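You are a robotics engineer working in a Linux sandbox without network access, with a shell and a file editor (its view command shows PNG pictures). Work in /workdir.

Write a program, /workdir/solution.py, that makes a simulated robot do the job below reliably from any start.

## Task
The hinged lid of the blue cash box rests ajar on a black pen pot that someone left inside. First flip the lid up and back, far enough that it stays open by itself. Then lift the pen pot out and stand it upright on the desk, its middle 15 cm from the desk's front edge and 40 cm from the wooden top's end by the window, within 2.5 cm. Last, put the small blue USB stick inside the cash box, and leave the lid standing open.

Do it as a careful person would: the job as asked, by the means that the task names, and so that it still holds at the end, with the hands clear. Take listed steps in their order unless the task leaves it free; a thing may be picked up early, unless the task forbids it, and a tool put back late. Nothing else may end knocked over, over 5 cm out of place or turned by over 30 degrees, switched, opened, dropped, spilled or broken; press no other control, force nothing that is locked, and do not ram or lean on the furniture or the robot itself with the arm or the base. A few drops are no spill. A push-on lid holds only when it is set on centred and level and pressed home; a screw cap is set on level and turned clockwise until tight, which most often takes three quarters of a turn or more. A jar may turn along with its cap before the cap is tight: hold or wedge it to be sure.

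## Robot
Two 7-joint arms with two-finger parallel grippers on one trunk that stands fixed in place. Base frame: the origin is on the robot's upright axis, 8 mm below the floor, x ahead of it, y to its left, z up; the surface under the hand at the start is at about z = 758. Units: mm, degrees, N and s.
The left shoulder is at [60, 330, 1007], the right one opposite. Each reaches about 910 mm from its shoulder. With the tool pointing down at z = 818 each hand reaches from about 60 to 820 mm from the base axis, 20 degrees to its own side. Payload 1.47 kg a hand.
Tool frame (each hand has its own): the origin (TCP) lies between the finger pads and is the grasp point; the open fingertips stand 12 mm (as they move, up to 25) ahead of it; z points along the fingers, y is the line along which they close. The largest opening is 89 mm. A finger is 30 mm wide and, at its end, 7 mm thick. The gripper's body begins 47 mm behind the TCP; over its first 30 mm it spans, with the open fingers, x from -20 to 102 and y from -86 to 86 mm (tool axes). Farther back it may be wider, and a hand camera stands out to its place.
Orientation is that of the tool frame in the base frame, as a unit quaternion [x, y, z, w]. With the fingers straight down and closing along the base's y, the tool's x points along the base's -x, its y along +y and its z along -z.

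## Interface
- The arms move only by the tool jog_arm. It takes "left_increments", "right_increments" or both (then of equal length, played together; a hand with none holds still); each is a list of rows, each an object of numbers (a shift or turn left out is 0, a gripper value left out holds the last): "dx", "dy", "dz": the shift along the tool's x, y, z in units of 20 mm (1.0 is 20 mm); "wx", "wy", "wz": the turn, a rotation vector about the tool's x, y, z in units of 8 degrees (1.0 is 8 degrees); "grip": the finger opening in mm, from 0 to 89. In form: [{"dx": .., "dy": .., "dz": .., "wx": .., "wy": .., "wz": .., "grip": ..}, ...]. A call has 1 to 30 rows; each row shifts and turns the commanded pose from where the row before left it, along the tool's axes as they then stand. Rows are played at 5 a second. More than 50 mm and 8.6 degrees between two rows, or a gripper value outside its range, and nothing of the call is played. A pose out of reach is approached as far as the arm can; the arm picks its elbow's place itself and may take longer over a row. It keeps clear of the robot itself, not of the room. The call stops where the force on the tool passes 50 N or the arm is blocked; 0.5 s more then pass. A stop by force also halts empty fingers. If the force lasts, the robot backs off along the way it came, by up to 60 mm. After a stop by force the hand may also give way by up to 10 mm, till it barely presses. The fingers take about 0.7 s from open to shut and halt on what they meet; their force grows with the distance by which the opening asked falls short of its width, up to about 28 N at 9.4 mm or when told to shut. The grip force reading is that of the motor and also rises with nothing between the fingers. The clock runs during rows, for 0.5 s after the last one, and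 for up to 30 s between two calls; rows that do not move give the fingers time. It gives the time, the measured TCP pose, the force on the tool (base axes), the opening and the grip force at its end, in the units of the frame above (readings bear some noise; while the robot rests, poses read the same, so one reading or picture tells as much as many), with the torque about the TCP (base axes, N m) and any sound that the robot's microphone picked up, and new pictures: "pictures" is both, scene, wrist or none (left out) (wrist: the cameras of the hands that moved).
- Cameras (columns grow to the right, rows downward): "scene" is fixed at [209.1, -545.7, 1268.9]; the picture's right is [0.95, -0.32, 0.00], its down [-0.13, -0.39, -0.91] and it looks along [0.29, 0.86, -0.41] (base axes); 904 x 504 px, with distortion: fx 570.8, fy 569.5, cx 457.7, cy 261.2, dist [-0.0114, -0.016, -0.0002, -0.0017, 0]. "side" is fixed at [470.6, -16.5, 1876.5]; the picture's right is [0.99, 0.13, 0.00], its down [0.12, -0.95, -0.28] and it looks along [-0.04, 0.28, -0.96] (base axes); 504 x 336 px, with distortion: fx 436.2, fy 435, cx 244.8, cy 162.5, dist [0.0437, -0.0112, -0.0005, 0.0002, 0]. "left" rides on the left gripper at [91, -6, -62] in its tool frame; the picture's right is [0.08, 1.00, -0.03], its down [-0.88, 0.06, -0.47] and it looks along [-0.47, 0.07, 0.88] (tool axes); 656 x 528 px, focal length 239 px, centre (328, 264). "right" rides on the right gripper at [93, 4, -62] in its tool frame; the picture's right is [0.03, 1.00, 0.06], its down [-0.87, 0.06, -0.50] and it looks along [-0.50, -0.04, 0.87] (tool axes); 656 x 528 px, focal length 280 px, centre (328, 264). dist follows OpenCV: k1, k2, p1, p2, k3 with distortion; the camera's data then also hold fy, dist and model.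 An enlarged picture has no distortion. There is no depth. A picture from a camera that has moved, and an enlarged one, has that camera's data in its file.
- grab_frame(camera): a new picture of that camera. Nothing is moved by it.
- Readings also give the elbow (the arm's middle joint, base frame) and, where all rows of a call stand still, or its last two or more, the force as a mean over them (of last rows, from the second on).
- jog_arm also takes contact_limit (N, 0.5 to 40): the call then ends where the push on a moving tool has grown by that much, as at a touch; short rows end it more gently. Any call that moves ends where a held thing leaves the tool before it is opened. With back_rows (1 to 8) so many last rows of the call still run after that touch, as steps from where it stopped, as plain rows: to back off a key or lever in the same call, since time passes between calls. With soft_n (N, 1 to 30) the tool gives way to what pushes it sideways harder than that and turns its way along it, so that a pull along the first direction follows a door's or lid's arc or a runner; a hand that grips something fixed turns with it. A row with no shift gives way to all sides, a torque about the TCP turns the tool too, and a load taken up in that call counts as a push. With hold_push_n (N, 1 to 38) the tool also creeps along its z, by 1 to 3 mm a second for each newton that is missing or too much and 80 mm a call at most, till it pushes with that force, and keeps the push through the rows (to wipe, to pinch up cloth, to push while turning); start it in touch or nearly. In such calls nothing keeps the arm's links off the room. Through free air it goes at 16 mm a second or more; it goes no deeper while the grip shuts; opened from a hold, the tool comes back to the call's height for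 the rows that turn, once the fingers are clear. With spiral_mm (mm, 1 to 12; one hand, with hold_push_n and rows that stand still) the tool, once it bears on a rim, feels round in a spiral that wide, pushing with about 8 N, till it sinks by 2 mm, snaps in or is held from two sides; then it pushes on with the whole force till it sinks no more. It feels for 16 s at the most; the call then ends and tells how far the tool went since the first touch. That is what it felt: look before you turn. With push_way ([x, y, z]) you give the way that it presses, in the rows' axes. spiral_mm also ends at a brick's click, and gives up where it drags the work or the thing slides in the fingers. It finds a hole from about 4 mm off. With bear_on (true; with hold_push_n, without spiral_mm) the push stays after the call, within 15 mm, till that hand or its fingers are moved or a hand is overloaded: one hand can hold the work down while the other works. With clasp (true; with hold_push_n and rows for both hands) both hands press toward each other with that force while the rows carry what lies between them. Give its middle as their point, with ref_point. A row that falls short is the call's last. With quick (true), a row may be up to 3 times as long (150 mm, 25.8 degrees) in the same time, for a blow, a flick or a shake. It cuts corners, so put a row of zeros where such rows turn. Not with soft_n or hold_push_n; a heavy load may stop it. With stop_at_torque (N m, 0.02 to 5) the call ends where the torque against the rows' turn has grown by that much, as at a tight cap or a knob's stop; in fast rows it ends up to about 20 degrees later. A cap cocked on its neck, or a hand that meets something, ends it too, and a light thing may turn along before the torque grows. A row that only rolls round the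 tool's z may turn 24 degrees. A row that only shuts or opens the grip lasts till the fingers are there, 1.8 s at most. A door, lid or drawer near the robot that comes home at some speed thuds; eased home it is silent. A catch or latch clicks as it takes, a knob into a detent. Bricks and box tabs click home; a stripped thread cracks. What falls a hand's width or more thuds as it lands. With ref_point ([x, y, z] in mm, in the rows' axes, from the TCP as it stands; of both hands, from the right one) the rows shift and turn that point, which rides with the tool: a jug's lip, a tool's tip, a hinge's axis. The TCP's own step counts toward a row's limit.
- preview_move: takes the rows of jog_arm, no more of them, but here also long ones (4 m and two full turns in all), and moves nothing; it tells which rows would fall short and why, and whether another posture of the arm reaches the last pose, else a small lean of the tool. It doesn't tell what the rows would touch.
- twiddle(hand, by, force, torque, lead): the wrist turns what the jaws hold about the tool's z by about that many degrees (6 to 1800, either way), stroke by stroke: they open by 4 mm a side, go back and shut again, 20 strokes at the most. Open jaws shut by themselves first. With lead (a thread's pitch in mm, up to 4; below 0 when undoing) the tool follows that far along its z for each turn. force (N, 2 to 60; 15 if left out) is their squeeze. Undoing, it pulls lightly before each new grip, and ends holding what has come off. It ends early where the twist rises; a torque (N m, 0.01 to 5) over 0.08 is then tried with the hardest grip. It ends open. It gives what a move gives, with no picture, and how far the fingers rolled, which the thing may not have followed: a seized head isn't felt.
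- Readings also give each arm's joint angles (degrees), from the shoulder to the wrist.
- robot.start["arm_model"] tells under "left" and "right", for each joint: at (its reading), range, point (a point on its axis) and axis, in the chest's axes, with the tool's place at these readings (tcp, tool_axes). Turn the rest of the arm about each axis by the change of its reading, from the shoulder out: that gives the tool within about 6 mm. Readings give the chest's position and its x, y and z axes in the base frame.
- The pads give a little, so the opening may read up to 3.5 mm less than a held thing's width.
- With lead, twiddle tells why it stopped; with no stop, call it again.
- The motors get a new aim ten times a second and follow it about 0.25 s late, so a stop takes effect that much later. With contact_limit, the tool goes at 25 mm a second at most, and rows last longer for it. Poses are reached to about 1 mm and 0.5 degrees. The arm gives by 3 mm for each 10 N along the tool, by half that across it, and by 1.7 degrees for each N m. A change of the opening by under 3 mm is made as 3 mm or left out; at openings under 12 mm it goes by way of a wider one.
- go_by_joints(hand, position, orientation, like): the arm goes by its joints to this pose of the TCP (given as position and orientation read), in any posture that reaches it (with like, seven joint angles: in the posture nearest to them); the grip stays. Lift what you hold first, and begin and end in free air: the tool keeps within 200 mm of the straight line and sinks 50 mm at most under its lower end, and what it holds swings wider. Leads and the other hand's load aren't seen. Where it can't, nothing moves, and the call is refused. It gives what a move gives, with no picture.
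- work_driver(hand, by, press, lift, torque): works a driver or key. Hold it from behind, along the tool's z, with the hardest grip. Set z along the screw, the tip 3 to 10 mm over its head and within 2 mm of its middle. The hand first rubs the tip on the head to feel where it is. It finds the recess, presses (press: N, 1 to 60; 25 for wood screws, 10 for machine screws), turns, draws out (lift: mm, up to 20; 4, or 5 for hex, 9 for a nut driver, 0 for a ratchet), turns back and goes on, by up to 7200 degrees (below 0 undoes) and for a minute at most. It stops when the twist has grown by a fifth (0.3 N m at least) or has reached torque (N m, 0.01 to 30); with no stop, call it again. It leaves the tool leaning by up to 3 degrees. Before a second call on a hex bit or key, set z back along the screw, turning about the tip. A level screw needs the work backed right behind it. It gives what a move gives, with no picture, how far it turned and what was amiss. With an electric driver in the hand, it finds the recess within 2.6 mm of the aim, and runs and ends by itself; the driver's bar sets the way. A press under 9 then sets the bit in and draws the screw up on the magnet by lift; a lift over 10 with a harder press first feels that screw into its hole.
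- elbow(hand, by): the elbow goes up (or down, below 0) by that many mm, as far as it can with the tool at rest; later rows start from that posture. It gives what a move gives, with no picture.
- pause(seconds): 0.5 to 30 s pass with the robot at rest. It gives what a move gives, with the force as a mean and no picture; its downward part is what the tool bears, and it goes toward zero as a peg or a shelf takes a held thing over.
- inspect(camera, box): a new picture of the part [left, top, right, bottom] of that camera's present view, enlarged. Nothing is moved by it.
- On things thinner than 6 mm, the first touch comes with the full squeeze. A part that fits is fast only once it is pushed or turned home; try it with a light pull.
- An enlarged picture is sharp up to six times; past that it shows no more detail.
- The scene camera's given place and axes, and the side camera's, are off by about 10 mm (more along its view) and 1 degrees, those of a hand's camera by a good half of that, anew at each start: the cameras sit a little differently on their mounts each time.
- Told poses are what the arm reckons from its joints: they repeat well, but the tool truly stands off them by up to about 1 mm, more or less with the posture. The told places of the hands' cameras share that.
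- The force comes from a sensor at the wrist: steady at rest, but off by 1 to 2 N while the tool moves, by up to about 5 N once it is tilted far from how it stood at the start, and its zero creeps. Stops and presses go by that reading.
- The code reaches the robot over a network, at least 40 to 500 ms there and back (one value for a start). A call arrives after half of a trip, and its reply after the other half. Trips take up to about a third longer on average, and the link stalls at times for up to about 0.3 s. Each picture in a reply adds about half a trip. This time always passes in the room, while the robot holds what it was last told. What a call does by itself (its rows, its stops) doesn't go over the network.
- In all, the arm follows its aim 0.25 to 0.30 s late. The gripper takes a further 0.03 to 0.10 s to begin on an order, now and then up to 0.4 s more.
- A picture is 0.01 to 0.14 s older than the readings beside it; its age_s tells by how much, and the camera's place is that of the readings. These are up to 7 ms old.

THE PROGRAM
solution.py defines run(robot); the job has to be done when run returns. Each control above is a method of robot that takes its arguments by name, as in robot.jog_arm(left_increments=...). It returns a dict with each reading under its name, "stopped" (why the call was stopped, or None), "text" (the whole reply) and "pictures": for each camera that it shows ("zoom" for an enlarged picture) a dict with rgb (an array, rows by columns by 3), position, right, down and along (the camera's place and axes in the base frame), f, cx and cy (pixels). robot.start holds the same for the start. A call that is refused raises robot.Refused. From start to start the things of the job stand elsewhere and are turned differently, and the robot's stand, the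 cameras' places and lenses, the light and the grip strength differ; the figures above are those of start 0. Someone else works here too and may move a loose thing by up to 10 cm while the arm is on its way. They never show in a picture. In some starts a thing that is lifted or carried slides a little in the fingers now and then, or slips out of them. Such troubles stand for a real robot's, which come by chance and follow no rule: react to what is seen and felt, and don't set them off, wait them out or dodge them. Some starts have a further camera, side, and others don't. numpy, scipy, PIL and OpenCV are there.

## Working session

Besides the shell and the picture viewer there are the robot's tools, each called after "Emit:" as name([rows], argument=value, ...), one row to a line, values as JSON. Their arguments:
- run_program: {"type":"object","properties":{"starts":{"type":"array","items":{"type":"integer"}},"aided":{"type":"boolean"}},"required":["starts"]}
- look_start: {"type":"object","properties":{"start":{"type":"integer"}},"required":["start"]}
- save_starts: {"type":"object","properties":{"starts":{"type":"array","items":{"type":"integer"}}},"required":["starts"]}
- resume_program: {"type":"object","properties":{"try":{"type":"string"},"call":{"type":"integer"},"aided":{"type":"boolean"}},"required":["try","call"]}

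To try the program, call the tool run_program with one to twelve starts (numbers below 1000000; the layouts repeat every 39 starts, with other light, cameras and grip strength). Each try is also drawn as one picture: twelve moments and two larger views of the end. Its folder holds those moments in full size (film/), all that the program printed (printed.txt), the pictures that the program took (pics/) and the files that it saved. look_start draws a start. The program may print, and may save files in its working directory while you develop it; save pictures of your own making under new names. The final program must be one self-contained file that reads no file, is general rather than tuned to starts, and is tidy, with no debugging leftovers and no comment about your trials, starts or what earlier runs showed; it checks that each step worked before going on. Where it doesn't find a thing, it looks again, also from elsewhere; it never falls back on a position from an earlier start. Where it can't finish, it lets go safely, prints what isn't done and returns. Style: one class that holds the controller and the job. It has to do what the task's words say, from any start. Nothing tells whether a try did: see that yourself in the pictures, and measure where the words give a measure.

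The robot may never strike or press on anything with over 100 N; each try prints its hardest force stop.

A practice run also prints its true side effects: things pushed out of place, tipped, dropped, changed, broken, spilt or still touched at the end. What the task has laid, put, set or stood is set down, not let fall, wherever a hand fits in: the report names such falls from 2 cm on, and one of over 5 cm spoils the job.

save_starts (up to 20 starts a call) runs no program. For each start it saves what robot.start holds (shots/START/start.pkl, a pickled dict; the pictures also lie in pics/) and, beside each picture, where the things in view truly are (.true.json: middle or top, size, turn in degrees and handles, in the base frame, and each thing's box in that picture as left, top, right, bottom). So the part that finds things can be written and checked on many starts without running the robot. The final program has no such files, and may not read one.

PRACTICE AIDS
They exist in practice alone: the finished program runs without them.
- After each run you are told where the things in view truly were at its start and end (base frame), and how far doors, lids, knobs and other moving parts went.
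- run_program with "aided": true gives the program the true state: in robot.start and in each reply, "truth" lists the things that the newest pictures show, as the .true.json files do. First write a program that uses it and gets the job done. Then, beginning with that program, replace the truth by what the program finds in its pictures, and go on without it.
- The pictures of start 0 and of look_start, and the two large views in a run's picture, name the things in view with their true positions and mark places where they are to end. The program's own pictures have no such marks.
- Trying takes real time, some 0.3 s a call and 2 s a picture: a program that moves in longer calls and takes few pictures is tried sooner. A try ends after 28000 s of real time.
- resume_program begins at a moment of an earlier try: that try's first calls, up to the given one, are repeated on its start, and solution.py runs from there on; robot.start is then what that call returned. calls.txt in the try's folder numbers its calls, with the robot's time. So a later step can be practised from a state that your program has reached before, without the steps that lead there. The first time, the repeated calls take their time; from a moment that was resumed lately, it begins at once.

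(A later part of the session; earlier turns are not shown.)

```bash
cd /workdir && wc -l job.py tail.py && sed -n 1,470p job.py
```

```text
  947 job.py
   52 tail.py
  999 total
"""Open the cash box, stand the pen pot on the desk and lay the USB stick in the box.

Lengths are in mm and angles in degrees, in the robot's base frame. A tool pose is the array
[x, y, z, yaw, lean x, lean y]: fingers down, turned by yaw, then leant by a level rotation vector.
The box's frame lies on the desk under the middle of its hinge, with x towards its back.
"""

import contextlib
import itertools
from types import SimpleNamespace

import cv2
import numpy as np
from scipy.optimize import least_squares
from scipy.spatial.transform import Rotation

# The task.
GOAL_FROM_FRONT, GOAL_FROM_END = 150, 400
GOAL_AIM, GOAL_LIMIT = 12, 22
ROUGH_DESK_Z = 755
ATTEMPTS = 7

# The robot.
SIDE = {"left": 1, "right": -1}
SHOULDER = (60, 330)
ROW_KEYS = ("dx", "dy", "dz", "wx", "wy", "wz")
ROWS_PER_CALL = 30
FREE_STEP, CARRY_STEP, TOUCH_STEP = 35, 22, 2  # mm a row
TOUCH_FORCE, GUARD_FORCE = 4, 12
FULLY_OPEN = 89
TRAVEL_HEIGHT = 280  # of the TCP over the desk; clears the open lid
FINGER_PROFILE = ((0, 15, 35, 45, 52, 60), (7, 9, 13, 22, 30, 35))  # height over tip, thickness
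HAND_BLOCKS = (((-40, 40), (-56, 56), (-200, -60)),  # body, camera and rear housing, in tool axes
               ((40, 112), (-24, 24), (-140, -44)),
               ((-76, -40), (-24, 24), (-170, -100)))

# The shapes of the things; their places and sizes are measured.
BOX_DEPTH, BOX_HALF_WIDTH, BOX_WALL, BOX_TAPER, BOX_FLOOR = 168, 124, 52, 6.5, 4
HINGE_HEIGHT, LID_SKIRT, LID_TOP, LID_INSET = 54, 20, 27, 9
LID_STAYS_OPEN, LID_RELEASE = 92, 102
STICK_LENGTH, STICK_WIDTH = 58, 18
BESIDE_BOX = 215  # from the box's middle; farther out, the hand and its load pass the walls freely


def rotation(axis, angle):
    return Rotation.from_euler(axis, angle, degrees=True).as_matrix()


def make_pose(point, yaw, lean=(0, 0)):
    return np.r_[point, yaw, lean[:2]].astype(float)


def shifted(pose, shift):
    return pose + np.r_[shift, 0, 0, 0]


def at_height(pose, z):
    return np.r_[pose[:2], z, pose[3:]]


def tool_axes(pose):
    lean = Rotation.from_rotvec(np.r_[pose[4:], 0], degrees=True).as_matrix()
    return lean @ rotation("z", pose[3]) @ np.diag([-1, 1, -1])


def backed(pose, distance):
    """The pose drawn back along the tool."""
    return shifted(pose, -distance * tool_axes(pose)[:, 2])


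def filled_in(poses):
    return np.vstack([np.linspace(before, after, 6) for before, after in zip(poses, poses[1:])])


def lattice(*ranges):
    """All combinations of the given coordinates, with the coordinates along the last axis."""
    return np.stack(np.meshgrid(*ranges, indexing="ij"), -1).astype(float)


def mean_of_seen(layers):
    """The mean over the layers that are not NaN at each place."""
    count = np.isfinite(layers).sum(0)
    return np.where(count > 0, np.nansum(layers, 0) / np.maximum(count, 1), np.nan)


class CashBoxJob:
    """The controller and the job. A step that cannot be finished raises RuntimeError."""

    def __init__(self, robot):
        self.robot = robot
        self.state = robot.start
        self.mounts = {hand: np.zeros(6) for hand in SIDE}  # corrections of the hands' cameras
        self.desk_z = ROUGH_DESK_Z
        self.desk_corner = None  # where the front edge meets the window end
        self.desk_axes = None
        self.box = None  # hinge x, hinge y, yaw, lid angle, scale
        self.pot = None
        self.stick = None
        self.loaded_hand = None

    # ---------------------------------------------------------------- the job

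    def run(self):
        steps = [("find the cash box and the desk's edges", self.survey),
                 ("open the lid", self.open_lid),
                 ("stand the pen pot on its place", self.move_pot),
                 ("put the USB stick into the box", self.stow_stick),
                 ("confirm that everything stayed in place", self.confirm)]
        try:
            while steps:
                steps[0][1]()
                steps.pop(0)
            print("Done: the lid stands open, the pen pot is on its place, the stick is in the box.")
        except Exception as problem:
            print(f"Not done: {'; '.join(name for name, _ in steps)}. Reason: {problem}")
            self.let_go()

    def survey(self):
        """Look at the desk from several sides, calibrate the cameras and measure the scene."""
        views = [self.make_view(hand, self.robot.start) for hand in SIDE]
        middle = self.rough_box_place(views)
        for hand, y in (("right", -200), ("left", 200), ("right", -450), ("left", 450)):
            if middle is None:
                views.append(self.look_from(hand, (380, y), 350, 40))
                middle = self.rough_box_place(views[-1:])
        if middle is None:
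            raise RuntimeError("the cash box is nowhere to be seen")
        for hand, offset, height, yaw, lean in (("right", (-60, -160), 280, 25, (0, 0)),
                                                ("right", (0, -260), 230, 35, (0, -15)),
                                                ("right", (40, -330), 280, 165, (0, -22)),
                                                ("right", (30, -260), 300, 90, (20, 0)),
                                                ("left", (-40, 40), 280, 25, (0, 0)),
                                                ("left", (0, 0), 300, 90, (-22, 0)),
                                                ("left", (0, 60), 280, 175, (0, -22)),
                                                ("left", (0, 460), 280, 90, (0, 0))):
            views.append(self.look_from(hand, middle + offset, height, yaw, lean))
        self.calibrate(views)
        self.locate_box(views)
        self.locate_desk(views)
        self.stick = self.detect_stick(views)

    def open_lid(self):
        """The arm farther from the box does this: the nearer one cannot fold up enough."""
        hand = "left" if self.from_box([-BOX_DEPTH, 0, 0])[1] < 0 else "right"
        for offset in (82, 68, -82, 95):
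            if self.box[3] < LID_STAYS_OPEN:
                self.swing_lid(hand, SIDE[hand] * offset)
                self.locate_box(self.look_around(hand, self.box_middle()))
        if self.box[3] < LID_STAYS_OPEN:
            raise RuntimeError("the lid does not stay open")

    def fork_pose(self, hand, offset, angle, opening, gap=0, depth=20):
        """The pose with the lower finger gap under the lid's front edge and depth past it."""
        pitch = np.interp(angle, (10, 105), (35, 82))
        yaw = self.box[2]
        edge = self.from_box(rotation("y", angle) @ [-BOX_DEPTH, offset, 0] + [0, 0, HINGE_HEIGHT])
        reach = [depth - self.tip_length(opening), 0, opening / 2 - gap]
        return make_pose(edge + rotation("z", yaw) @ rotation("y", pitch) @ reach,
                         yaw + SIDE[hand] * 90, rotation("z", yaw) @ [0, pitch - 90, 0])

    def swing_lid(self, hand, offset):
        """Take the lid's edge loosely between the fingers: one lifts it, the other eases it back."""
        ajar, wide, narrow = self.box[3], 60, 46
        gap = np.clip(0.45 * BOX_DEPTH * np.radians(ajar) - 4.5, 2, 10)
        ready = self.fork_pose(hand, offset, ajar, wide, gap, depth=-25)
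        inserted = self.fork_pose(hand, offset, ajar, wide, gap)
        above = make_pose(self.from_box([-BOX_DEPTH - 60, offset, 220]), ready[3], ready[4:] / 2)
        arc = [self.fork_pose(hand, offset, angle, narrow)
               for angle in np.linspace(ajar + 2, LID_RELEASE, 28)]
        self.travel(hand, above, grip=wide)
        if not self.reachable(hand, [ready, inserted, *arc[::3]]):
            return
        if self.move(hand, [ready], CARRY_STEP) and self.move(hand, [inserted], limit=TOUCH_FORCE + 2):
            if self.move(hand, arc, grip=narrow, limit=GUARD_FORCE):
                self.set_grip(hand, wide)
                self.set_grip(hand, FULLY_OPEN)
                self.move(hand, [shifted(arc[-1], -50 * tool_axes(arc[-1])[:, 2])], limit=GUARD_FORCE)
                return
            reached = np.argmin(np.linalg.norm(np.array(arc) - self.pose(hand), axis=1))
            self.move(hand, arc[reached::-1], limit=2 * GUARD_FORCE)
            self.move(hand, [inserted], grip=wide, limit=GUARD_FORCE)
        self.move(hand, [ready], limit=GUARD_FORCE)
        self.move(hand, [above], CARRY_STEP)

    def move_pot(self):
        near = self.box_middle()
        for _ in range(ATTEMPTS):
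            self.locate_pot(near)
            if self.pot_error() < GOAL_AIM:
                return
            near = self.carry_pot("left") if self.grip_pot("left") else self.pot.place
        self.locate_pot(near)
        if self.pot_error() > GOAL_LIMIT:
            raise RuntimeError(f"the pen pot stands {self.pot_error():.0f} mm from its place")

    def pot_pose(self, place, rim_z):
        """The pose that pinches the near wall of a pot standing at that place."""
        wall = np.r_[place, rim_z - 3] + rotation("z", self.box[2]) @ [3.5 - self.pot.radius, 0, 0]
        return make_pose(wall, self.box[2] + 90)

    def grip_pot(self, hand):
        grasp = self.pot_pose(self.pot.place, self.pot.rim_z)
        above = shifted(grasp, (0, 0, 50))
        self.travel(hand, above, grip=36)
        if self.move(hand, [grasp], limit=TOUCH_FORCE + 2):
            if self.shut(hand):
                return True
            self.set_grip(hand, 36)
        self.move(hand, [above], CARRY_STEP)
        return False

    def carry_pot(self, hand):
        """Carry the held pot to its place and set it down. Returns where it was left."""
        start = self.pose(hand)
        floor = self.floor_under(self.pot.place)
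        end = self.pot_pose(self.goal(), self.pot.rim_z - floor + self.desk_z)
        past_box = self.to_box(start[:3])[1] > BOX_HALF_WIDTH + self.pot.radius + 10
        rise = 25 if past_box else BOX_WALL + 22
        self.carry(hand, [shifted(start, (0, 0, rise)), at_height(end, start[2] + rise), shifted(end, (0, 0, 25)), end])
        return self.pose(hand)[:2] - end[:2] + self.goal()

    def stow_stick(self):
        """Take the stick from wherever it lies until it is laid in the box, the same side up."""
        self.locate_stick(self.stick.place if self.stick else self.turning_place())
        label_was_up, has_fallen, laid = self.stick.label_up, False, False
        turns_left, blocked = 6, set()
        for _ in range(2 * ATTEMPTS):
            hand, plan = self.hand_for(self.stick.place), None
            if has_fallen and label_was_up and not self.stick.label_up and turns_left:
                plan, turns_left = self.plan_turning_over(hand, blocked), turns_left - 1
            if plan is None and not (laid and self.stick.inside):
                plan = self.plan_stowing(hand, blocked)
            if plan is None:
                break
            gripped = self.grip_stick(hand, plan, blocked)
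            laid = gripped and self.carry(hand, plan.way)
            has_fallen |= gripped and not laid
            self.locate_stick(self.pose(hand)[:2] if gripped else self.stick.place)
        if not self.stick.inside:
            raise RuntimeError("the USB stick could not be picked up and carried")

    def grip_stick(self, hand, grasp, blocked):
        """Feel for the surface with the fingertips, then shut them just above it."""
        self.travel(hand, backed(grasp.pose, 70), grip=grasp.opening)
        self.move(hand, [backed(grasp.pose, 8)], limit=TOUCH_FORCE + 2)
        self.touch_down(hand, shifted(grasp.pose, (0, 0, -5)))
        touched = self.pose(hand)[2]
        if touched < grasp.pose[2] + 5:
            growth = self.tip_depth(grasp.pose, grasp.width) - self.tip_depth(grasp.pose, grasp.opening)
            self.move(hand, [at_height(grasp.pose, touched + growth + 0.6)])
            if self.shut(hand):
                return True
        else:
            blocked.add(grasp.key)
        self.move(hand, [backed(grasp.pose, 70)], CARRY_STEP)
        return False

    def confirm(self):
        """A last look at all three results, with the hands clear of them."""
        views = self.look_around("right", self.box_middle())
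        self.locate_box(views)
        stick = self.detect_stick(views)
        self.locate_pot(self.goal())
        if self.box[3] < LID_STAYS_OPEN:
            raise RuntimeError("the lid has fallen shut")
        if self.pot_error() > GOAL_LIMIT:
            self.move_pot()
        if stick and not stick.inside:
            self.stick = stick
            self.stow_stick()

    def let_go(self):
        """Set down whatever is held and draw both hands up."""
        try:
            if self.loaded_hand:
                self.set_down(self.loaded_hand, at_height(self.pose(self.loaded_hand), self.desk_z + 20))
            for hand in SIDE:
                pose = self.pose(hand)
                if pose[2] < self.desk_z + TRAVEL_HEIGHT:
                    self.move(hand, [at_height(pose, self.desk_z + TRAVEL_HEIGHT)], limit=GUARD_FORCE)
        except self.robot.Refused as refusal:
            print(f"The hands could not be cleared: {refusal}")

    # ---------------------------------------------------------------- moving

    def pose(self, hand):
        """The measured pose, with the yaw counted the way round that the wrist can turn."""
        axes = Rotation.from_quat(self.state[f"{hand}_orientation"]).as_matrix()
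        swing = np.cross((0, 0, -1), axes[:, 2])
        sine = np.linalg.norm(swing)
        lean = swing / max(sine, 1e-9) * np.degrees(np.arctan2(sine, -axes[2, 2]))
        closing = Rotation.from_rotvec(-lean, degrees=True).apply(axes[:, 1])
        yaw = np.degrees(np.arctan2(-closing[0], closing[1]))
        yaw = SIDE[hand] * ((SIDE[hand] * yaw + 45) % 360 - 45)
        return make_pose(self.state[f"{hand}_position"], yaw, lean)

    def rows(self, hand, poses, step, turn=8):
        way = [self.pose(hand)]
        for pose in poses:
            change = pose - way[-1]
            angle = abs(change[3]) + np.linalg.norm(change[4:])
            count = int(np.ceil(max(np.linalg.norm(change[:3]) / step, angle / turn, 1)))
            way.extend(np.linspace(way[-1], pose, count + 1)[1:])
        rows = []
        for before, after in zip(way, way[1:]):
            axes = tool_axes(before)
            twist = Rotation.from_matrix(axes.T @ tool_axes(after)).as_rotvec(degrees=True)
            rows.append(dict(zip(ROW_KEYS, np.r_[(after - before)[:3] @ axes / 20, twist / 8].tolist())))
        return rows

    def play(self, hand, rows, **options):
        """Play the rows; tells whether they ran without a stop."""
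        for first in range(0, len(rows), ROWS_PER_CALL):
            options[f"{hand}_increments"] = rows[first:first + ROWS_PER_CALL]
            self.state = self.robot.jog_arm(**options)
            if self.state["stopped"]:
                return False
        return True

    def move(self, hand, poses, step=FREE_STEP, grip=None, limit=None):
        """Go through the poses, stopping at a push of limit newtons. Tells whether it arrived."""
        rows = self.rows(hand, poses, step)
        if grip is not None:
            rows[0]["grip"] = float(grip)
        if not self.play(hand, rows, **({"contact_limit": limit} if limit else {})):
            return False
        error = self.pose(hand) - poses[-1]
        return np.linalg.norm(error[:3]) < 6 and np.linalg.norm(error[3:]) < 3

    def reachable(self, hand, poses):
        rows = self.rows(hand, poses, step=150, turn=30)[:ROWS_PER_CALL]
        return "fall short" not in self.robot.preview_move(**{f"{hand}_increments": rows})["text"]

    def way_over(self, hand, pose):
        """The way to the pose that passes over everything on the desk."""
        safe = self.desk_z + TRAVEL_HEIGHT
        ends = (self.pose(hand), pose)
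        return [at_height(end, safe) for end in ends if end[2] < safe - 2] + [pose]

    def travel(self, hand, pose, grip=None, exact=True):
        """Go to a pose in free air, after the other hand has made room."""
        other = "left" if hand == "right" else "right"
        room = max(380, 380 + SIDE[other] * pose[1])
        if SIDE[other] * self.pose(other)[1] < room - 30:
            rest = make_pose((400, SIDE[other] * room, self.desk_z + 340), SIDE[other] * 70)
            self.move(other, self.way_over(other, rest))
        self.move(hand, self.way_over(hand, pose))
        if self.state["stopped"]:
            raise RuntimeError(f"the {hand} arm was stopped on its way: {self.state['stopped']}")
        if exact and not self.move(hand, [pose], grip=grip):
            raise RuntimeError(f"the {hand} arm does not reach {pose[:3].round()}")

    def unwind(self, hand):
        """Shoulder and upper arm twist against each other over many moves; turn them back."""
        pose = self.pose(hand)
        if abs(self.state[f"{hand}_joint angles"][2]) > 45 and pose[2] > self.desk_z + TRAVEL_HEIGHT - 10:
            heading = np.degrees(np.arctan2(SHOULDER[1] - SIDE[hand] * pose[1], pose[0] - SHOULDER[0]))
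            posture = [heading, -15, 0, 115, 0, 80, heading + SIDE[hand] * pose[3] - 180]
            with contextlib.suppress(self.robot.Refused):
                self.state = self.robot.go_by_joints(
                    hand=hand, position=list(self.state[f"{hand}_position"]),
                    orientation=list(self.state[f"{hand}_orientation"]), like=[float(angle) for angle in posture])

    def set_grip(self, hand, opening):
        self.play(hand, [{"grip": float(min(opening, FULLY_OPEN))}, {}])

    def holds(self, hand):
        return self.state[f"{hand}_gripper_width"] > 1.5

    def shut(self, hand):
        """Shut the fingers; tells whether they hold something."""
        self.set_grip(hand, 0)
        self.loaded_hand = hand if self.holds(hand) else None
        return self.holds(hand)

    def touch_down(self, hand, lowest):
        """Sink towards the pose until a touch; an early stop has to be confirmed by a second one."""
        previous = np.inf
        for _ in range(6):
            self.move(hand, [lowest], TOUCH_STEP, limit=TOUCH_FORCE - 1)
            height = self.pose(hand)[2]
            if height < lowest[2] + 10 or previous - height < 2:
                return
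            previous = height

    def carry(self, hand, way):
        """Carry the held thing along the way and set it down. Tells whether it stayed in the hand."""
        if not self.move(hand, way[:-1], CARRY_STEP) and self.holds(hand):
            if not self.move(hand, way[-2:-1], limit=GUARD_FORCE) and self.holds(hand):
                raise RuntimeError(f"the way of the {hand} hand is blocked")
        return self.set_down(hand, shifted(way[-1], (0, 0, -7)))

    def set_down(self, hand, lowest):
        """Lower the held thing until it bears, let go and rise. Tells whether it was still held."""
        if self.holds(hand):
            self.touch_down(hand, lowest)
        held = self.holds(hand)
        self.set_grip(hand, self.state[f"{hand}_gripper_width"] + 20)
        self.loaded_hand = None
        self.move(hand, [shifted(self.pose(hand), (0, 0, 50))], CARRY_STEP / 2)
        return held

    # ---------------------------------------------------------------- places and clearances

    def from_box(self, points, box=None):
        x, y, yaw, _, scale = self.box if box is None else box
        return scale * np.asarray(points) @ rotation("z", yaw).T + [x, y, self.desk_z]

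    def to_box(self, points):
        x, y, yaw, _, scale = self.box
        return (points - np.array([x, y, self.desk_z])) @ rotation("z", yaw) / scale

    def box_middle(self):
        return self.from_box([-BOX_DEPTH / 2, 0, 0])[:2]

    def outside_box(self, points):
        """The level distance from the box's sloping walls; negative within them."""
        local = self.to_box(points)
        slope = BOX_TAPER * np.clip(1 - local[..., 2] / BOX_WALL, 0, 1)
        return slope + self.block_distance(local[..., :2], (-BOX_DEPTH, -BOX_HALF_WIDTH), (0, BOX_HALF_WIDTH))

    def floor_under(self, place):
        return self.desk_z + (BOX_FLOOR if self.outside_box(np.r_[place, self.desk_z]) < 0 else 0)

    def goal(self):
        return self.desk_corner + self.desk_axes @ (GOAL_FROM_FRONT, -GOAL_FROM_END)

    def turning_place(self):
        """A place with room for the leaning hand, on the side of the box away from the window."""
        along = (self.box_middle() - self.desk_corner) @ self.desk_axes[:, 1]
        return self.desk_corner + self.desk_axes @ (170, along - 310)

    def pot_error(self):
        return np.linalg.norm(self.pot.place - self.goal())

    def hand_for(self, place):
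        return "left" if self.to_box(np.r_[place, self.desk_z])[1] > BOX_HALF_WIDTH else "right"

    @staticmethod
    def block_distance(points, low, high):
        beyond = np.maximum(low - points, points - high)
        return np.linalg.norm(np.maximum(beyond, 0), axis=-1) + np.minimum(beyond.max(-1), 0)

    @staticmethod
    def tip_length(opening):
        """How far the fingertips stand ahead of the TCP; they swing on links 55 mm long."""
        return np.sqrt(55 ** 2 - (opening / 2 - 9) ** 2) - 30

    def finger_points(self, opening):
        """Points that fill each of the two fingers, in tool axes."""
        x, share, height = lattice(np.linspace(-15, 15, 7), np.linspace(0, 1, 5), range(0, 76, 5)).reshape(-1, 3).T
        finger = np.c_[x, opening / 2 + share * np.interp(height, *FINGER_PROFILE), self.tip_length(opening) - height]
        return finger, finger * (1, -1, 1)

    def clearance(self, poses, openings):
        """The least distance of the hand from the box, its lid and key, and the pen pot."""
        parts = [finger for opening in openings for finger in self.finger_points(opening)]
        parts += [lattice(*(np.linspace(*span, 12) for span in block)).reshape(-1, 3) for block in HAND_BLOCKS]
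        points = np.vstack([np.vstack(parts) @ tool_axes(pose).T + pose[:3] for pose in poses])
        local = self.to_box(points)
        on_lid = (local - [0, 0, HINGE_HEIGHT]) @ rotation("y", self.box[3])
        from_pot = np.linalg.norm(points[:, :2] - self.pot.place, axis=1) - self.pot.radius
        return np.min([
            np.hypot(self.outside_box(points), np.maximum(local[:, 2] - BOX_WALL, 0)) - 1,
            self.block_distance(on_lid, (-BOX_DEPTH - 10, -BOX_HALF_WIDTH - 3, -3), (3, BOX_HALF_WIDTH + 3, LID_TOP)),
            self.block_distance(local, (-BOX_DEPTH - 42, -6, 18), (-BOX_DEPTH, 6, 48)),
            np.maximum(from_pot, points[:, 2] - self.pot.rim_z)])

    def tip_depth(self, pose, opening):
        """How far the fingers' lowest point lies under the TCP."""
```

```bash
cd /workdir && sed -n 470,1000p job.py
```

```text
        """How far the fingers' lowest point lies under the TCP."""
        return -min(np.vstack(self.finger_points(opening)) @ tool_axes(pose)[2])

    def resting_pose(self, place, yaw, grasp, pitch, opening):
        """The pose with the grasp's pinch point over the place and the fingertips on the surface."""
        pose = make_pose((0, 0, 0), yaw, rotation("z", yaw) @ [grasp.roll, pitch, 0])
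        pinch = tool_axes(pose) @ [grasp.offset, 0, self.tip_length(grasp.width) - 3]
        return shifted(pose, np.r_[place - pinch[:2], self.floor_under(place) + self.tip_depth(pose, opening)])

    @staticmethod
    def grasp_styles():
        """Ways to take the stick: end to end or not, opening, pitch, roll, offset along the pads."""
        across = [(False, opening, pitch, roll, slide - 8 * np.sign(pitch)) for opening, pitch, roll, slide
                  in itertools.product((36, 28), (0, 15, -15, 30), (0, 8, -8), (0, 10, -10, 20, -20, 28, -28))]
        return across + [(True, 82, pitch, 0, offset) for pitch, offset in (
            (0, 0), (0, 8), (0, -8), (0, 15), (0, -15), (8, 10), (-8, -10), (15, 2), (-15, -2), (30, -3))]

    def stick_grasps(self, hand, styles):
        """The grasps of these styles that the wrist can turn to, the plainest first."""
        grasps = []
        for (endwise, opening, pitch, roll, offset), flip in itertools.product(styles, (0, 180)):
            turn = (SIDE[hand] * self.stick.yaw + 90 * endwise - 35) % 180 + 35 + flip
            grasp = SimpleNamespace(
                endwise=endwise, opening=opening, pitch=pitch, roll=roll, offset=offset,
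                width=STICK_LENGTH if endwise else STICK_WIDTH, key=(endwise, flip, pitch, roll),
                cost=abs(opening - 36) / 3 + abs(pitch) + 2.5 * abs(roll) + abs(offset) + abs(turn - 90) / 15)
            if turn < 280:
                grasp.pose = self.resting_pose(self.stick.place, SIDE[hand] * turn, grasp, pitch, opening)
                grasps.append(grasp)
        return sorted(grasps, key=lambda grasp: grasp.cost)

    def stick_way(self, start, end):
        """The way of the held stick: low over the open desk, high only by the box's walls."""
        low, high = (start[2] - self.floor_under(self.stick.place) + self.desk_z + rise for rise in (20, BOX_WALL + 22))
        start_y, end_y = self.to_box(np.array([start[:3], end[:3]]))[:, 1]
        if max(start_y, end_y) < -BESIDE_BOX:
            way = [at_height(start, low)]
        elif start_y < -BESIDE_BOX:
            way = [at_height(start, low)] + [np.r_[self.from_box([-100, y, 0])[:2], z, end[3:]]
                                             for y, z in ((-BESIDE_BOX, low), (25 - BESIDE_BOX, high))]
        else:
            lifted = backed(start, (start[2] - high) / tool_axes(start)[2, 2])
            way = [lifted] + [np.r_[self.from_box([-135, start_y, 0])[:2], high, pose[3:]] for pose in (start, end)]
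        return way + [at_height(end, way[-1][2]), shifted(end, (0, 0, 12)), end]

    def plan_transfer(self, hand, styles, blocked, end_pose):
        """The plainest grasp whose approach, and whose way to its end pose, are free and in reach."""
        for margin, grasp in itertools.product((6, 3), self.stick_grasps(hand, styles)):
            if grasp.key in blocked or self.clearance([grasp.pose], (grasp.opening, grasp.width)) < margin:
                continue
            above = backed(grasp.pose, 70)
            approach = [at_height(above, self.desk_z + TRAVEL_HEIGHT), above, grasp.pose]
            grasp.way = self.stick_way(grasp.pose, end_pose(grasp))
            if (self.clearance(filled_in(approach), (grasp.opening,)) > 2
                    and self.clearance(filled_in(grasp.way), (grasp.width,)) > 3
                    and self.reachable(hand, approach + grasp.way)):
                return grasp
        return None

    def plan_stowing(self, hand, blocked):
        place, yaw = self.from_box([-95, SIDE[hand] * 20, 0])[:2], self.box[2] + SIDE[hand] * 90
        return self.plan_transfer(hand, self.grasp_styles(), blocked, lambda grasp: self.resting_pose(
            place, yaw, grasp, grasp.pitch, grasp.width))

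    def plan_turning_over(self, hand, blocked):
        """Bring the stick to the turning place, pointing ahead; there, roll it a quarter turn."""
        place, yaw = self.turning_place(), self.box[2]
        if np.linalg.norm(self.stick.place - place) < 30 and abs((self.stick.yaw - yaw + 90) % 180 - 90) < 25:
            return self.plan_transfer(hand, [(True, 82, 55, 0, -8)], (), lambda grasp: self.resting_pose(
                place, yaw + SIDE[hand] * 90, grasp, -20, grasp.width))
        return self.plan_transfer(hand, self.grasp_styles(), blocked, lambda grasp: self.resting_pose(
            place, yaw + SIDE[hand] * (90 if grasp.endwise else 180), grasp, grasp.pitch, grasp.width))

    # ---------------------------------------------------------------- pictures

    def look_from(self, hand, place, height, turn, lean=(0, 0)):
        self.travel(hand, make_pose(np.r_[place, self.desk_z + height], SIDE[hand] * turn, lean), exact=False)
        self.unwind(hand)
        self.play(hand, [{"grip": FULLY_OPEN}, {}, {}])
        return self.make_view(hand, self.robot.grab_frame(camera=hand))

    def look_around(self, hand, place):
        """Two pictures of a place from above, from points well apart."""
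        return [self.look_from(hand, place + (-10, 0), TRAVEL_HEIGHT, 35),
                self.look_from(hand, place + (0, SIDE[hand] * 30), TRAVEL_HEIGHT, 115)]

    def make_view(self, hand, reply):
        view = SimpleNamespace(hand=hand, picture=reply["pictures"][hand], pose=self.pose(hand),
                               opening=self.state[f"{hand}_gripper_width"])
        self.prepare(view)
        return view

    @staticmethod
    def camera(view, mount):
        """The place and axes of a view's camera, corrected by a shift and a turn in its own axes."""
        axes = np.column_stack([view.picture[name] for name in ("right", "down", "along")])
        return (view.picture["position"] + axes @ mount[:3],
                axes @ Rotation.from_rotvec(mount[3:], degrees=True).as_matrix())

    def prepare(self, view):
        """Give a view its camera, and maps of blueness and brightness with the fingers blanked."""
        view.origin, view.axes = self.camera(view, self.mounts[view.hand])
        view.centre = np.array([view.picture["cx"], view.picture["cy"]]) - 0.5
        red, green, blue = cv2.split(cv2.GaussianBlur(view.picture["rgb"].astype(np.float32), (0, 0), 0.7))
        fingers = [finger @ tool_axes(view.pose).T + view.pose[:3] for finger in self.finger_points(view.opening)]
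        view.blue = self.blanked(view, (blue - red) / (blue + red + 20), fingers, 8)
        view.light = self.blanked(view, np.log(red + green + blue + 20), fingers, 8)

    def blanked(self, view, image, solids, margin):
        """The image with NaN where the convex solids are, and margin pixels round them."""
        mask = np.zeros(image.shape, np.uint8)
        for solid in solids:
            hull = cv2.convexHull(np.clip(self.project(view, solid), -20000, 20000).round().astype(np.int32))
            cv2.fillConvexPoly(mask, hull, 1)
            cv2.polylines(mask, [hull], True, 1, 2 * margin)
        return np.where(mask, np.float32("nan"), image)

    @staticmethod
    def project(view, points):
        local = (points - view.origin) @ view.axes
        return local[..., :2] / np.maximum(local[..., 2:], 1) * view.picture["f"] + view.centre

    @staticmethod
    def sample(image, pixels):
        return cv2.remap(image, pixels.astype(np.float32), None, cv2.INTER_LINEAR, borderValue=np.nan)

    def seen_at(self, view, image, points):
        """The image's values at a grid of points of the room."""
        return self.sample(image, self.project(view, points))

    @staticmethod
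    def level_grid(middle, reach, z, spacing):
        spans = [centre + np.arange(-half, half + 0.1, spacing) for centre, half in zip(middle, reach)]
        return lattice(*spans, [z])[:, :, 0]

    @staticmethod
    def window_mean(image, window, cover):
        """The mean under a sliding window; NaN where less than that share of it was seen."""
        kernel = (window / window.sum()).astype(np.float32)
        total, seen = (cv2.filter2D(layer.astype(np.float32), -1, kernel, borderType=cv2.BORDER_CONSTANT)
                       for layer in (np.nan_to_num(image), np.isfinite(image)))
        return np.where(seen > cover, total / np.maximum(seen, cover), np.nan)

    # ---------------------------------------------------------------- cameras and desk

    @staticmethod
    def match_features(views):
        """Features seen in two views: the numbers of both views, and the ray in each camera."""
        sift = cv2.SIFT_create(1500, contrastThreshold=0.015)
        features = []
        for view in views:
            keys, codes = sift.detectAndCompute(cv2.cvtColor(view.picture["rgb"], cv2.COLOR_RGB2GRAY), None)
            slopes = (np.array([key.pt for key in keys]) - 0.25 - view.centre) / view.picture["f"]
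            features.append((np.c_[slopes, np.ones(len(keys))], np.sqrt(codes / codes.sum(1, keepdims=True))))
        pairs, rays = [], []
        for i, j in itertools.combinations(range(len(views)), 2):
            if np.linalg.norm(views[i].origin - views[j].origin) > 50:
                for best, second in cv2.BFMatcher().knnMatch(features[i][1], features[j][1], 2):
                    if best.distance < 0.8 * second.distance:
                        pairs.append((i, j))
                        rays.append((features[i][0][best.queryIdx], features[j][0][best.trainIdx]))
        return np.array(pairs), np.array(rays)

    def triangulate(self, views, mounts, pairs, rays):
        """For each pair of rays: where they meet, by how much they miss, and both depths."""
        mounts = dict(zip(SIDE, mounts.reshape(2, 6)))
        origins, axes = map(np.array, zip(*(self.camera(view, mounts[view.hand]) for view in views)))
        first, second = np.einsum("nkij,nkj->kni", axes[pairs], rays)
        base = origins[pairs[:, 1]] - origins[pairs[:, 0]]
        normal = np.cross(first, second)
        size = np.linalg.norm(normal, axis=1) + 1e-9
        depths = np.array([(np.cross(base, ray) * normal).sum(1) / size ** 2 for ray in (second, first)])
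        return origins[pairs[:, 0]] + first * depths[0, :, None], (base * normal).sum(1) / size, depths

    def calibrate(self, views):
        """Correct the cameras' mounts so that matched rays meet; most meet at the desk's height."""
        pairs, rays = self.match_features(views)
        mounts, spread = np.zeros(12), np.tile([5, 5, 5, 0.5, 0.5, 0.5], 2)
        _, miss, depths = self.triangulate(views, mounts, pairs, rays)
        sane = (depths.min(0) > 150) & (depths.max(0) < 1300) & (abs(miss) < 25 + 0.02 * depths.sum(0))
        pairs, rays, weight = pairs[sane], rays[sane], 500 / depths.sum(0)[sane]

        def residuals(trial, noise):
            error = self.triangulate(views, trial, pairs, rays)[1] * weight / noise
            return np.r_[np.sign(error) * np.sqrt(np.log1p(error ** 2)), trial / spread]

        for noise in (5, 1.5, 0.5):
            mounts = least_squares(residuals, mounts, x_scale=spread, args=(noise,)).x
        points, miss, _ = self.triangulate(views, mounts, pairs, rays)
        heights = points[(abs(miss * weight) < 0.8) & (abs(points[:, 2] - ROUGH_DESK_Z) < 45), 2]
        if len(heights) < 20:
            raise RuntimeError("the pictures show too little to measure the desk's height")
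        commonest = heights[np.argmax((abs(heights - heights[:, None]) < 1.5).sum(0))]
        self.desk_z = np.median(heights[abs(heights - commonest) < 2.5])
        self.mounts = dict(zip(SIDE, mounts.reshape(2, 6)))
        for view in views:
            self.prepare(view)

    def wood_edge(self, views, starts, way, length):
        """The line (point, direction) where scans from the starts along the way turn dark."""
        scans = starts[:, None] + np.arange(length)[:, None] * way
        scans = np.dstack([scans, np.full(scans.shape[:2], self.desk_z)])
        points = []
        for view in views:
            light = self.seen_at(view, view.light, scans)
            drops = np.nan_to_num(light[:, :-6] - light[:, 6:])
            for scan, drop in zip(scans[:, 3:, :2], drops):
                first = np.argmax(drop > 0.4)
                point = scan[first + np.argmax(drop[first:first + 8])]
                if drop[first] > 0.4 and 0 < (point - view.origin[:2]) @ way < 550:
                    points.append(point)
        if len(points) < 12:
            return None
        points = np.array(points)
        best = np.zeros(len(points), bool)
        for angle in np.arange(-25, 25, 0.5):
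            offsets = points @ rotation("z", angle)[:2, :2] @ way
            close = abs(offsets - offsets[:, None]) < 3
            best = max(best, close[np.argmax(close.sum(0))], key=np.sum)
        if best.sum() < 12:
            return None
        middle = points[best].mean(0)
        return middle, np.linalg.svd(points[best] - middle, full_matrices=False)[2][0]

    def measure_desk(self, views):
        starts = self.box_middle() + lattice([60], np.r_[-600:-200:15, 200:650:15]).reshape(-1, 2)
        front = self.wood_edge(views, starts, np.array([-1, 0]), 450)
        if front is None:
            return False
        along = front[1] * np.sign(front[1][1])
        axes = np.array([[along[1], -along[0]], along]).T
        beside_box = (self.box_middle() - front[0]) @ along + 250
        starts = front[0] + lattice(range(15, 300, 8), [beside_box]).reshape(-1, 2) @ axes.T
        end = self.wood_edge(views, starts, along, 800)
        if end is None or abs(end[1] @ along) > 0.08:
            return False
        self.desk_corner, self.desk_axes = front[0] + (end[0] - front[0]) @ along * along, axes
        return True

    def locate_desk(self, views):
        viewpoints = [((20, 540), 300, 75), ((40, 400), 340, 120), ((60, 250), 340, 160)]
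        while not self.measure_desk(views):
            if not viewpoints:
                raise RuntimeError("the desk's front edge and window end cannot be made out")
            offset, height, turn = viewpoints.pop(0)
            views = views + [self.look_from("left", self.box_middle() + offset, height, turn)]

    # ---------------------------------------------------------------- the cash box

    def rough_box_place(self, views):
        """The middle of the box-sized patch that is blue in all views and most unlike its surround."""
        grid = self.level_grid((450, 0), (400, 700), self.desk_z + 75, 5)
        blue = np.fmin.reduce([self.seen_at(view, view.blue, grid) for view in views])
        x, y = abs(np.mgrid[-140:141:5, -180:181:5])
        contrast = np.nan_to_num(self.window_mean(blue, (x < 75) & (y < 115), 0.7)
                                 - self.window_mean(blue, (x > 105) | (y > 145), 0.4))
        return grid.reshape(-1, 3)[np.argmax(contrast), :2] if contrast.max() > 0.2 else None

    def box_solids(self, box):
        """The corners of the two convex solids that make up the box: its body and its lid."""
        def ring(inset, z):
            radius, corners = 7, np.array([(1, 1), (-1, 1), (-1, -1), (1, -1)]).repeat(3, 0)
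            angles = np.radians(np.add.outer(range(0, 360, 90), (0, 45, 90)).ravel())
            half = np.array([BOX_DEPTH / 2 - 1, BOX_HALF_WIDTH]) - inset - radius
            outline = corners * half + radius * np.c_[np.cos(angles), np.sin(angles)]
            return np.c_[outline - [BOX_DEPTH / 2 + 1, 0], np.full(len(angles), z)]

        body = np.r_[ring(BOX_TAPER, 0), ring(0, BOX_WALL)]
        lid = np.r_[ring(0, 0), ring(0, LID_SKIRT), ring(LID_INSET, LID_TOP)]
        lid = lid @ rotation("y", box[3]).T + [0, 0, HINGE_HEIGHT]
        return self.from_box(body, box), self.from_box(lid, box)

    def outline_edges(self, view, solids, reach):
        """Pair points on the solids' outline with the best blue edge within reach pixels.

        Returns the points as blends of the solids' corners, the edges' pixels, the outward
        normals, and whether there is an edge at all.
        """
        corners = np.vstack(solids)
        pixels = self.project(view, corners).astype(np.float32)
        parts = np.split(np.arange(len(corners)), [len(solids[0])])
        hulls = [part[cv2.convexHull(pixels[part], returnPoints=False).ravel()] for part in parts]
        unit = np.eye(len(corners))
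        marks = []
        for hull, other in zip(hulls, hulls[::-1]):
            for i, j in zip(hull, np.roll(hull, -1)):
                side = pixels[j] - pixels[i]
                length = np.linalg.norm(side)
                for share in np.linspace(0, 1, int(min(length / 6, 30)) + 2)[1:-1]:
                    blend = unit[i] * (1 - share) + unit[j] * share
                    pixel = self.project(view, blend @ corners)
                    if cv2.pointPolygonTest(pixels[other], tuple(pixel), True) < -3:
                        marks.append((blend, pixel, (side[1] / length, -side[0] / length)))
        if not marks:
            return unit[:0], np.zeros((0, 2)), np.zeros((0, 2)), np.zeros(0, bool)
        blends, pixels, normals = map(np.array, zip(*marks))
        steps = np.arange(-reach - 1, reach + 1.1, 0.5)
        blue = self.sample(view.blue, pixels[:, None] + steps[:, None] * normals[:, None])
        seen = np.isfinite(blue).all(1)
        drops = (blue[:, :-4] - blue[:, 4:])[seen]
        edges = pixels[seen] + steps[2:-2][drops.argmax(1), None] * normals[seen]
        return blends[seen], edges, normals[seen], drops.max(1) > 0.06

    def fit_box(self, views, box):
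        """Draw the box's outline onto the pictures' edges. Returns the share that fits, and the box."""
        def misses(trial, edges):
            corners = np.vstack(self.box_solids(trial))
            return np.concatenate([
                np.where(found, ((self.project(view, blends @ corners) - pixels) * normals).sum(1), 10)
                for view, (blends, pixels, normals, found) in zip(views, edges)] + [[100 * (trial[4] - 1)]])

        for reach in (24, 16, 10, 6, 4):
            edges = [self.outline_edges(view, self.box_solids(box), reach) for view in views]
            fit = least_squares(misses, box, args=(edges,), loss="cauchy", f_scale=reach / 5,
                                x_scale=(1, 1, 0.5, 0.5, 0.01), max_nfev=20)
            box = fit.x
        plausible = len(fit.fun) > 50 and abs(box[4] - 1) < 0.12 and -2 < box[3] < 130
        return (np.mean(abs(fit.fun) < 2.5) if plausible else 0), box

    def measure_box(self, views):
        guesses = [] if self.box is None else [np.r_[self.box[:3], LID_RELEASE, self.box[4]], self.box]
        middle = self.rough_box_place(views)
        if middle is not None:
            guesses += [np.r_[middle + rotation("z", yaw)[:2, 0] * BOX_DEPTH / 2, yaw, angle, 1]
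                        for angle in (15, LID_RELEASE, 35) for yaw in (0, 20, -20)]
        best = 0.5
        for guess in guesses:
            share, box = self.fit_box(views, guess)
            if share > best:
                best, self.box = share, box
            if best > 0.7:
                break
        return best > 0.5

    def locate_box(self, views):
        viewpoints = [("left", (380, 130)), ("right", (380, -130))]
        while not self.measure_box(views):
            if not viewpoints:
                raise RuntimeError("the cash box cannot be made out")
            hand, place = viewpoints.pop(0)
            views = [self.look_from(hand, place, 360, turn) for turn in (25, 90)]

    # ---------------------------------------------------------------- the pen pot

    def ring_scores(self, views, grid, radii, spacing):
        """For each radius and grid point: how well the pictures' edges run along that circle."""
        fields = []
        for view in views:
            light = cv2.GaussianBlur(self.seen_at(view, view.light, grid), (3, 3), 0.6)
            along_x, along_y = np.gradient(light)
            slope = along_x + 1j * along_y
            fields.append(np.nan_to_num(slope) ** 2 / (np.nan_to_num(abs(slope)) ** 2 + 0.03 ** 2))
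        field = np.mean(fields, 0)
        x, y = np.mgrid[-36:37, -36:37] * spacing
        scores = []
        for radius in radii:
            band = np.clip(3.5 - abs(np.hypot(x, y) - radius + 1.5), 0, 1.5)
            kernel = band / band.sum() * np.exp(2j * np.arctan2(y, x))
            scores.append(sum(cv2.filter2D(part(field).astype(np.float32), -1, part(kernel).astype(np.float32),
                                           borderType=cv2.BORDER_CONSTANT) for part in (np.real, np.imag)))
        return np.array(scores)

    def detect_pot(self, views, near):
        """An upright pot near that place: a level rim straight over a foot of the same size."""
        spacing, radii = 1.5, np.arange(34, 48.1, 1.5)
        grid = self.level_grid(near, (180, 180), self.desk_z + 6, spacing)
        foot = self.ring_scores(views, grid, radii, spacing)
        best, pot = 0.48, None
        for height in np.arange(78, 124, 2.5):
            rim = self.ring_scores(views, grid + [0, 0, height - 6], radii, spacing)
            score = 0.7 * rim + 0.3 * foot
            if score.max() > best:
                size, row, column = np.unravel_index(np.argmax(score), score.shape)
                best = score.max()
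                pot = SimpleNamespace(place=grid[row, column, :2], radius=radii[size], rim_z=self.desk_z + height,
                                      score=best)
        return pot

    def locate_pot(self, near):
        between = (self.box_middle() + self.goal()) / 2
        for place in (near, between, self.box_middle() - (30, 30), self.goal() + (30, 30)):
            pot = self.detect_pot(self.look_around("left", place), place)
            if pot:
                self.pot = pot
                return
        raise RuntimeError("no upright pen pot is to be seen")

    # ---------------------------------------------------------------- the USB stick

    def best_bar(self, image, grid, spacing):
        """The stick-sized bar that stands out most on all sides: its contrast, middle and yaw."""
        offsets = lattice(*[np.arange(-30, 31) * spacing] * 2)
        yaws = np.arange(0, 180, 12)
        scores = []
        for yaw in yaws:
            a, b = np.moveaxis(offsets @ rotation("z", yaw)[:2, :2], -1, 0)
            borders = [(abs(a) < 20) & (abs(b - shift) < 3) for shift in (-14, 14)]
            borders += [(abs(b) < 6) & (abs(a - shift) < 3) for shift in (-41, 41)]
            around = np.array([self.window_mean(image, border, 0.4) for border in borders])
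            contrast = self.window_mean(image, (abs(a) < 20) & (abs(b) < 6.5), 0.7) - np.fmax.reduce(around)
            scores.append(np.nan_to_num(contrast) * (np.isfinite(around).sum(0) >= 3))
        scores = np.array(scores)
        peak = grid.reshape(-1, 3)[np.argmax(scores.max(0))]
        weights = np.maximum(scores - 0.8 * scores.max(), 1e-12) * (np.linalg.norm(grid - peak, axis=-1) < 20)
        yaw = np.angle(weights.sum((1, 2)) @ np.exp(2j * np.radians(yaws)), deg=True) / 2
        return scores.max(), np.tensordot(weights.sum(0), grid, 2) / weights.sum(), yaw

    def stick_middle(self, views, point, yaw):
        """The middle of the whole stick, plug included: of the stretch that has sharp sides."""
        axes = rotation("z", yaw)
        grid = point + lattice(range(-41, 42), range(-12, 13, 3), [0])[:, :, 0] @ axes.T
        sharpness = np.nan_to_num(mean_of_seen([abs(np.diff(self.seen_at(view, image, grid), 2)).sum(1)
                                                for view in views for image in (view.blue, view.light / 2)]))
        cover = np.convolve(np.minimum(sharpness, np.percentile(sharpness, 40)), np.ones(STICK_LENGTH + 1), "valid")
        return point + axes[:, 0] * (np.mean(np.flatnonzero(cover >= 0.99 * cover.max())) - 12)

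    def label_strength(self, views, point, yaw):
        """How clearly all views show white print between the blue flanks of the stick."""
        grid = point + lattice(range(-12, 13), range(-10, 11), [0])[:, :, 0] @ rotation("z", yaw).T
        strengths = []
        for view in views:
            blue = self.seen_at(view, view.blue, grid)
            flanks = np.minimum(np.maximum.accumulate(blue, 1), np.maximum.accumulate(blue[:, ::-1], 1)[:, ::-1])
            strengths.append(np.percentile((flanks - blue)[:, 6:15].max(1), 85))
        return np.fmin.reduce(strengths)

    def outlined_areas(self, views, grid, allowed):
        """A map that is near 1 on and between sharp edges, and near 0 on a plain surface."""
        slope = mean_of_seen([np.hypot(*np.gradient(self.seen_at(view, view.light, grid))) for view in views])
        edges = (np.nan_to_num(slope ** 2 / (slope ** 2 + 0.08 ** 2)) * allowed).astype(np.float32)
        filled = cv2.morphologyEx(edges, cv2.MORPH_CLOSE, cv2.getStructuringElement(cv2.MORPH_ELLIPSE, (13, 13)))
        return np.where(allowed & np.isfinite(slope), filled, np.nan)

    def detect_stick(self, views):
        """On the desk the stick shows by its colour, in the blue box by its outline."""
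        spacing = 1.5
        grid = self.level_grid(self.box_middle() - (0, 100), (300, 650), self.desk_z + 6, spacing)
        depth = (grid[..., :2] - self.desk_corner) @ self.desk_axes[:, 0]
        solids = self.box_solids(self.box)
        blue = mean_of_seen([self.seen_at(view, self.blanked(view, view.blue, solids, 2), grid) for view in views])
        finds = [self.best_bar(np.where((depth > 4) & (depth < 400), blue / 0.17, np.nan), grid, spacing)]
        if self.box[3] > LID_STAYS_OPEN:
            grid = self.level_grid(self.box_middle(), (150, 180), self.desk_z + BOX_FLOOR + 7, spacing)
            open_floor = self.outside_box(grid) < -9
            for view in views:
                over_wall = grid + (view.origin - grid) * (BOX_WALL - 11) / (view.origin - grid)[..., 2:]
                open_floor &= self.outside_box(over_wall) < -5
            finds.append(self.best_bar(self.outlined_areas(views, grid, open_floor) / 0.25, grid, spacing))
        strength, point, yaw = max(finds, key=lambda find: find[0])
        if strength < 1:
            return None
        middle = self.stick_middle(views, point, yaw)
        return SimpleNamespace(place=middle[:2], yaw=yaw, inside=self.outside_box(middle) < 0,
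                               label_up=self.label_strength(views, middle, yaw) > 0.06,
                               score=[find[0] for find in finds] + [self.label_strength(views, middle, yaw)])

    def locate_stick(self, near):
        """Look where the stick should be, then elsewhere; measure it from straight above."""
        places = [near] + [self.from_box([x, y, 0])[:2]
                           for x, y in ((-100, 0), (-120, -250), (-120, -500), (30, -200), (-120, 220))]
        for _ in range(len(places) + 4):
            if not places:
                break
            place = places.pop(0)
            views = self.look_around(self.hand_for(place), place)
            if np.linalg.norm(place - self.box_middle()) < 60:
                self.locate_box(views)
            stick = self.detect_stick(views)
            if stick and np.linalg.norm(stick.place - place) < 60:
                self.stick = stick
                return
            if stick:
                places.insert(0, stick.place)
        raise RuntimeError("the USB stick is nowhere to be seen")


def run(robot):
    CashBoxJob(robot).run()
```

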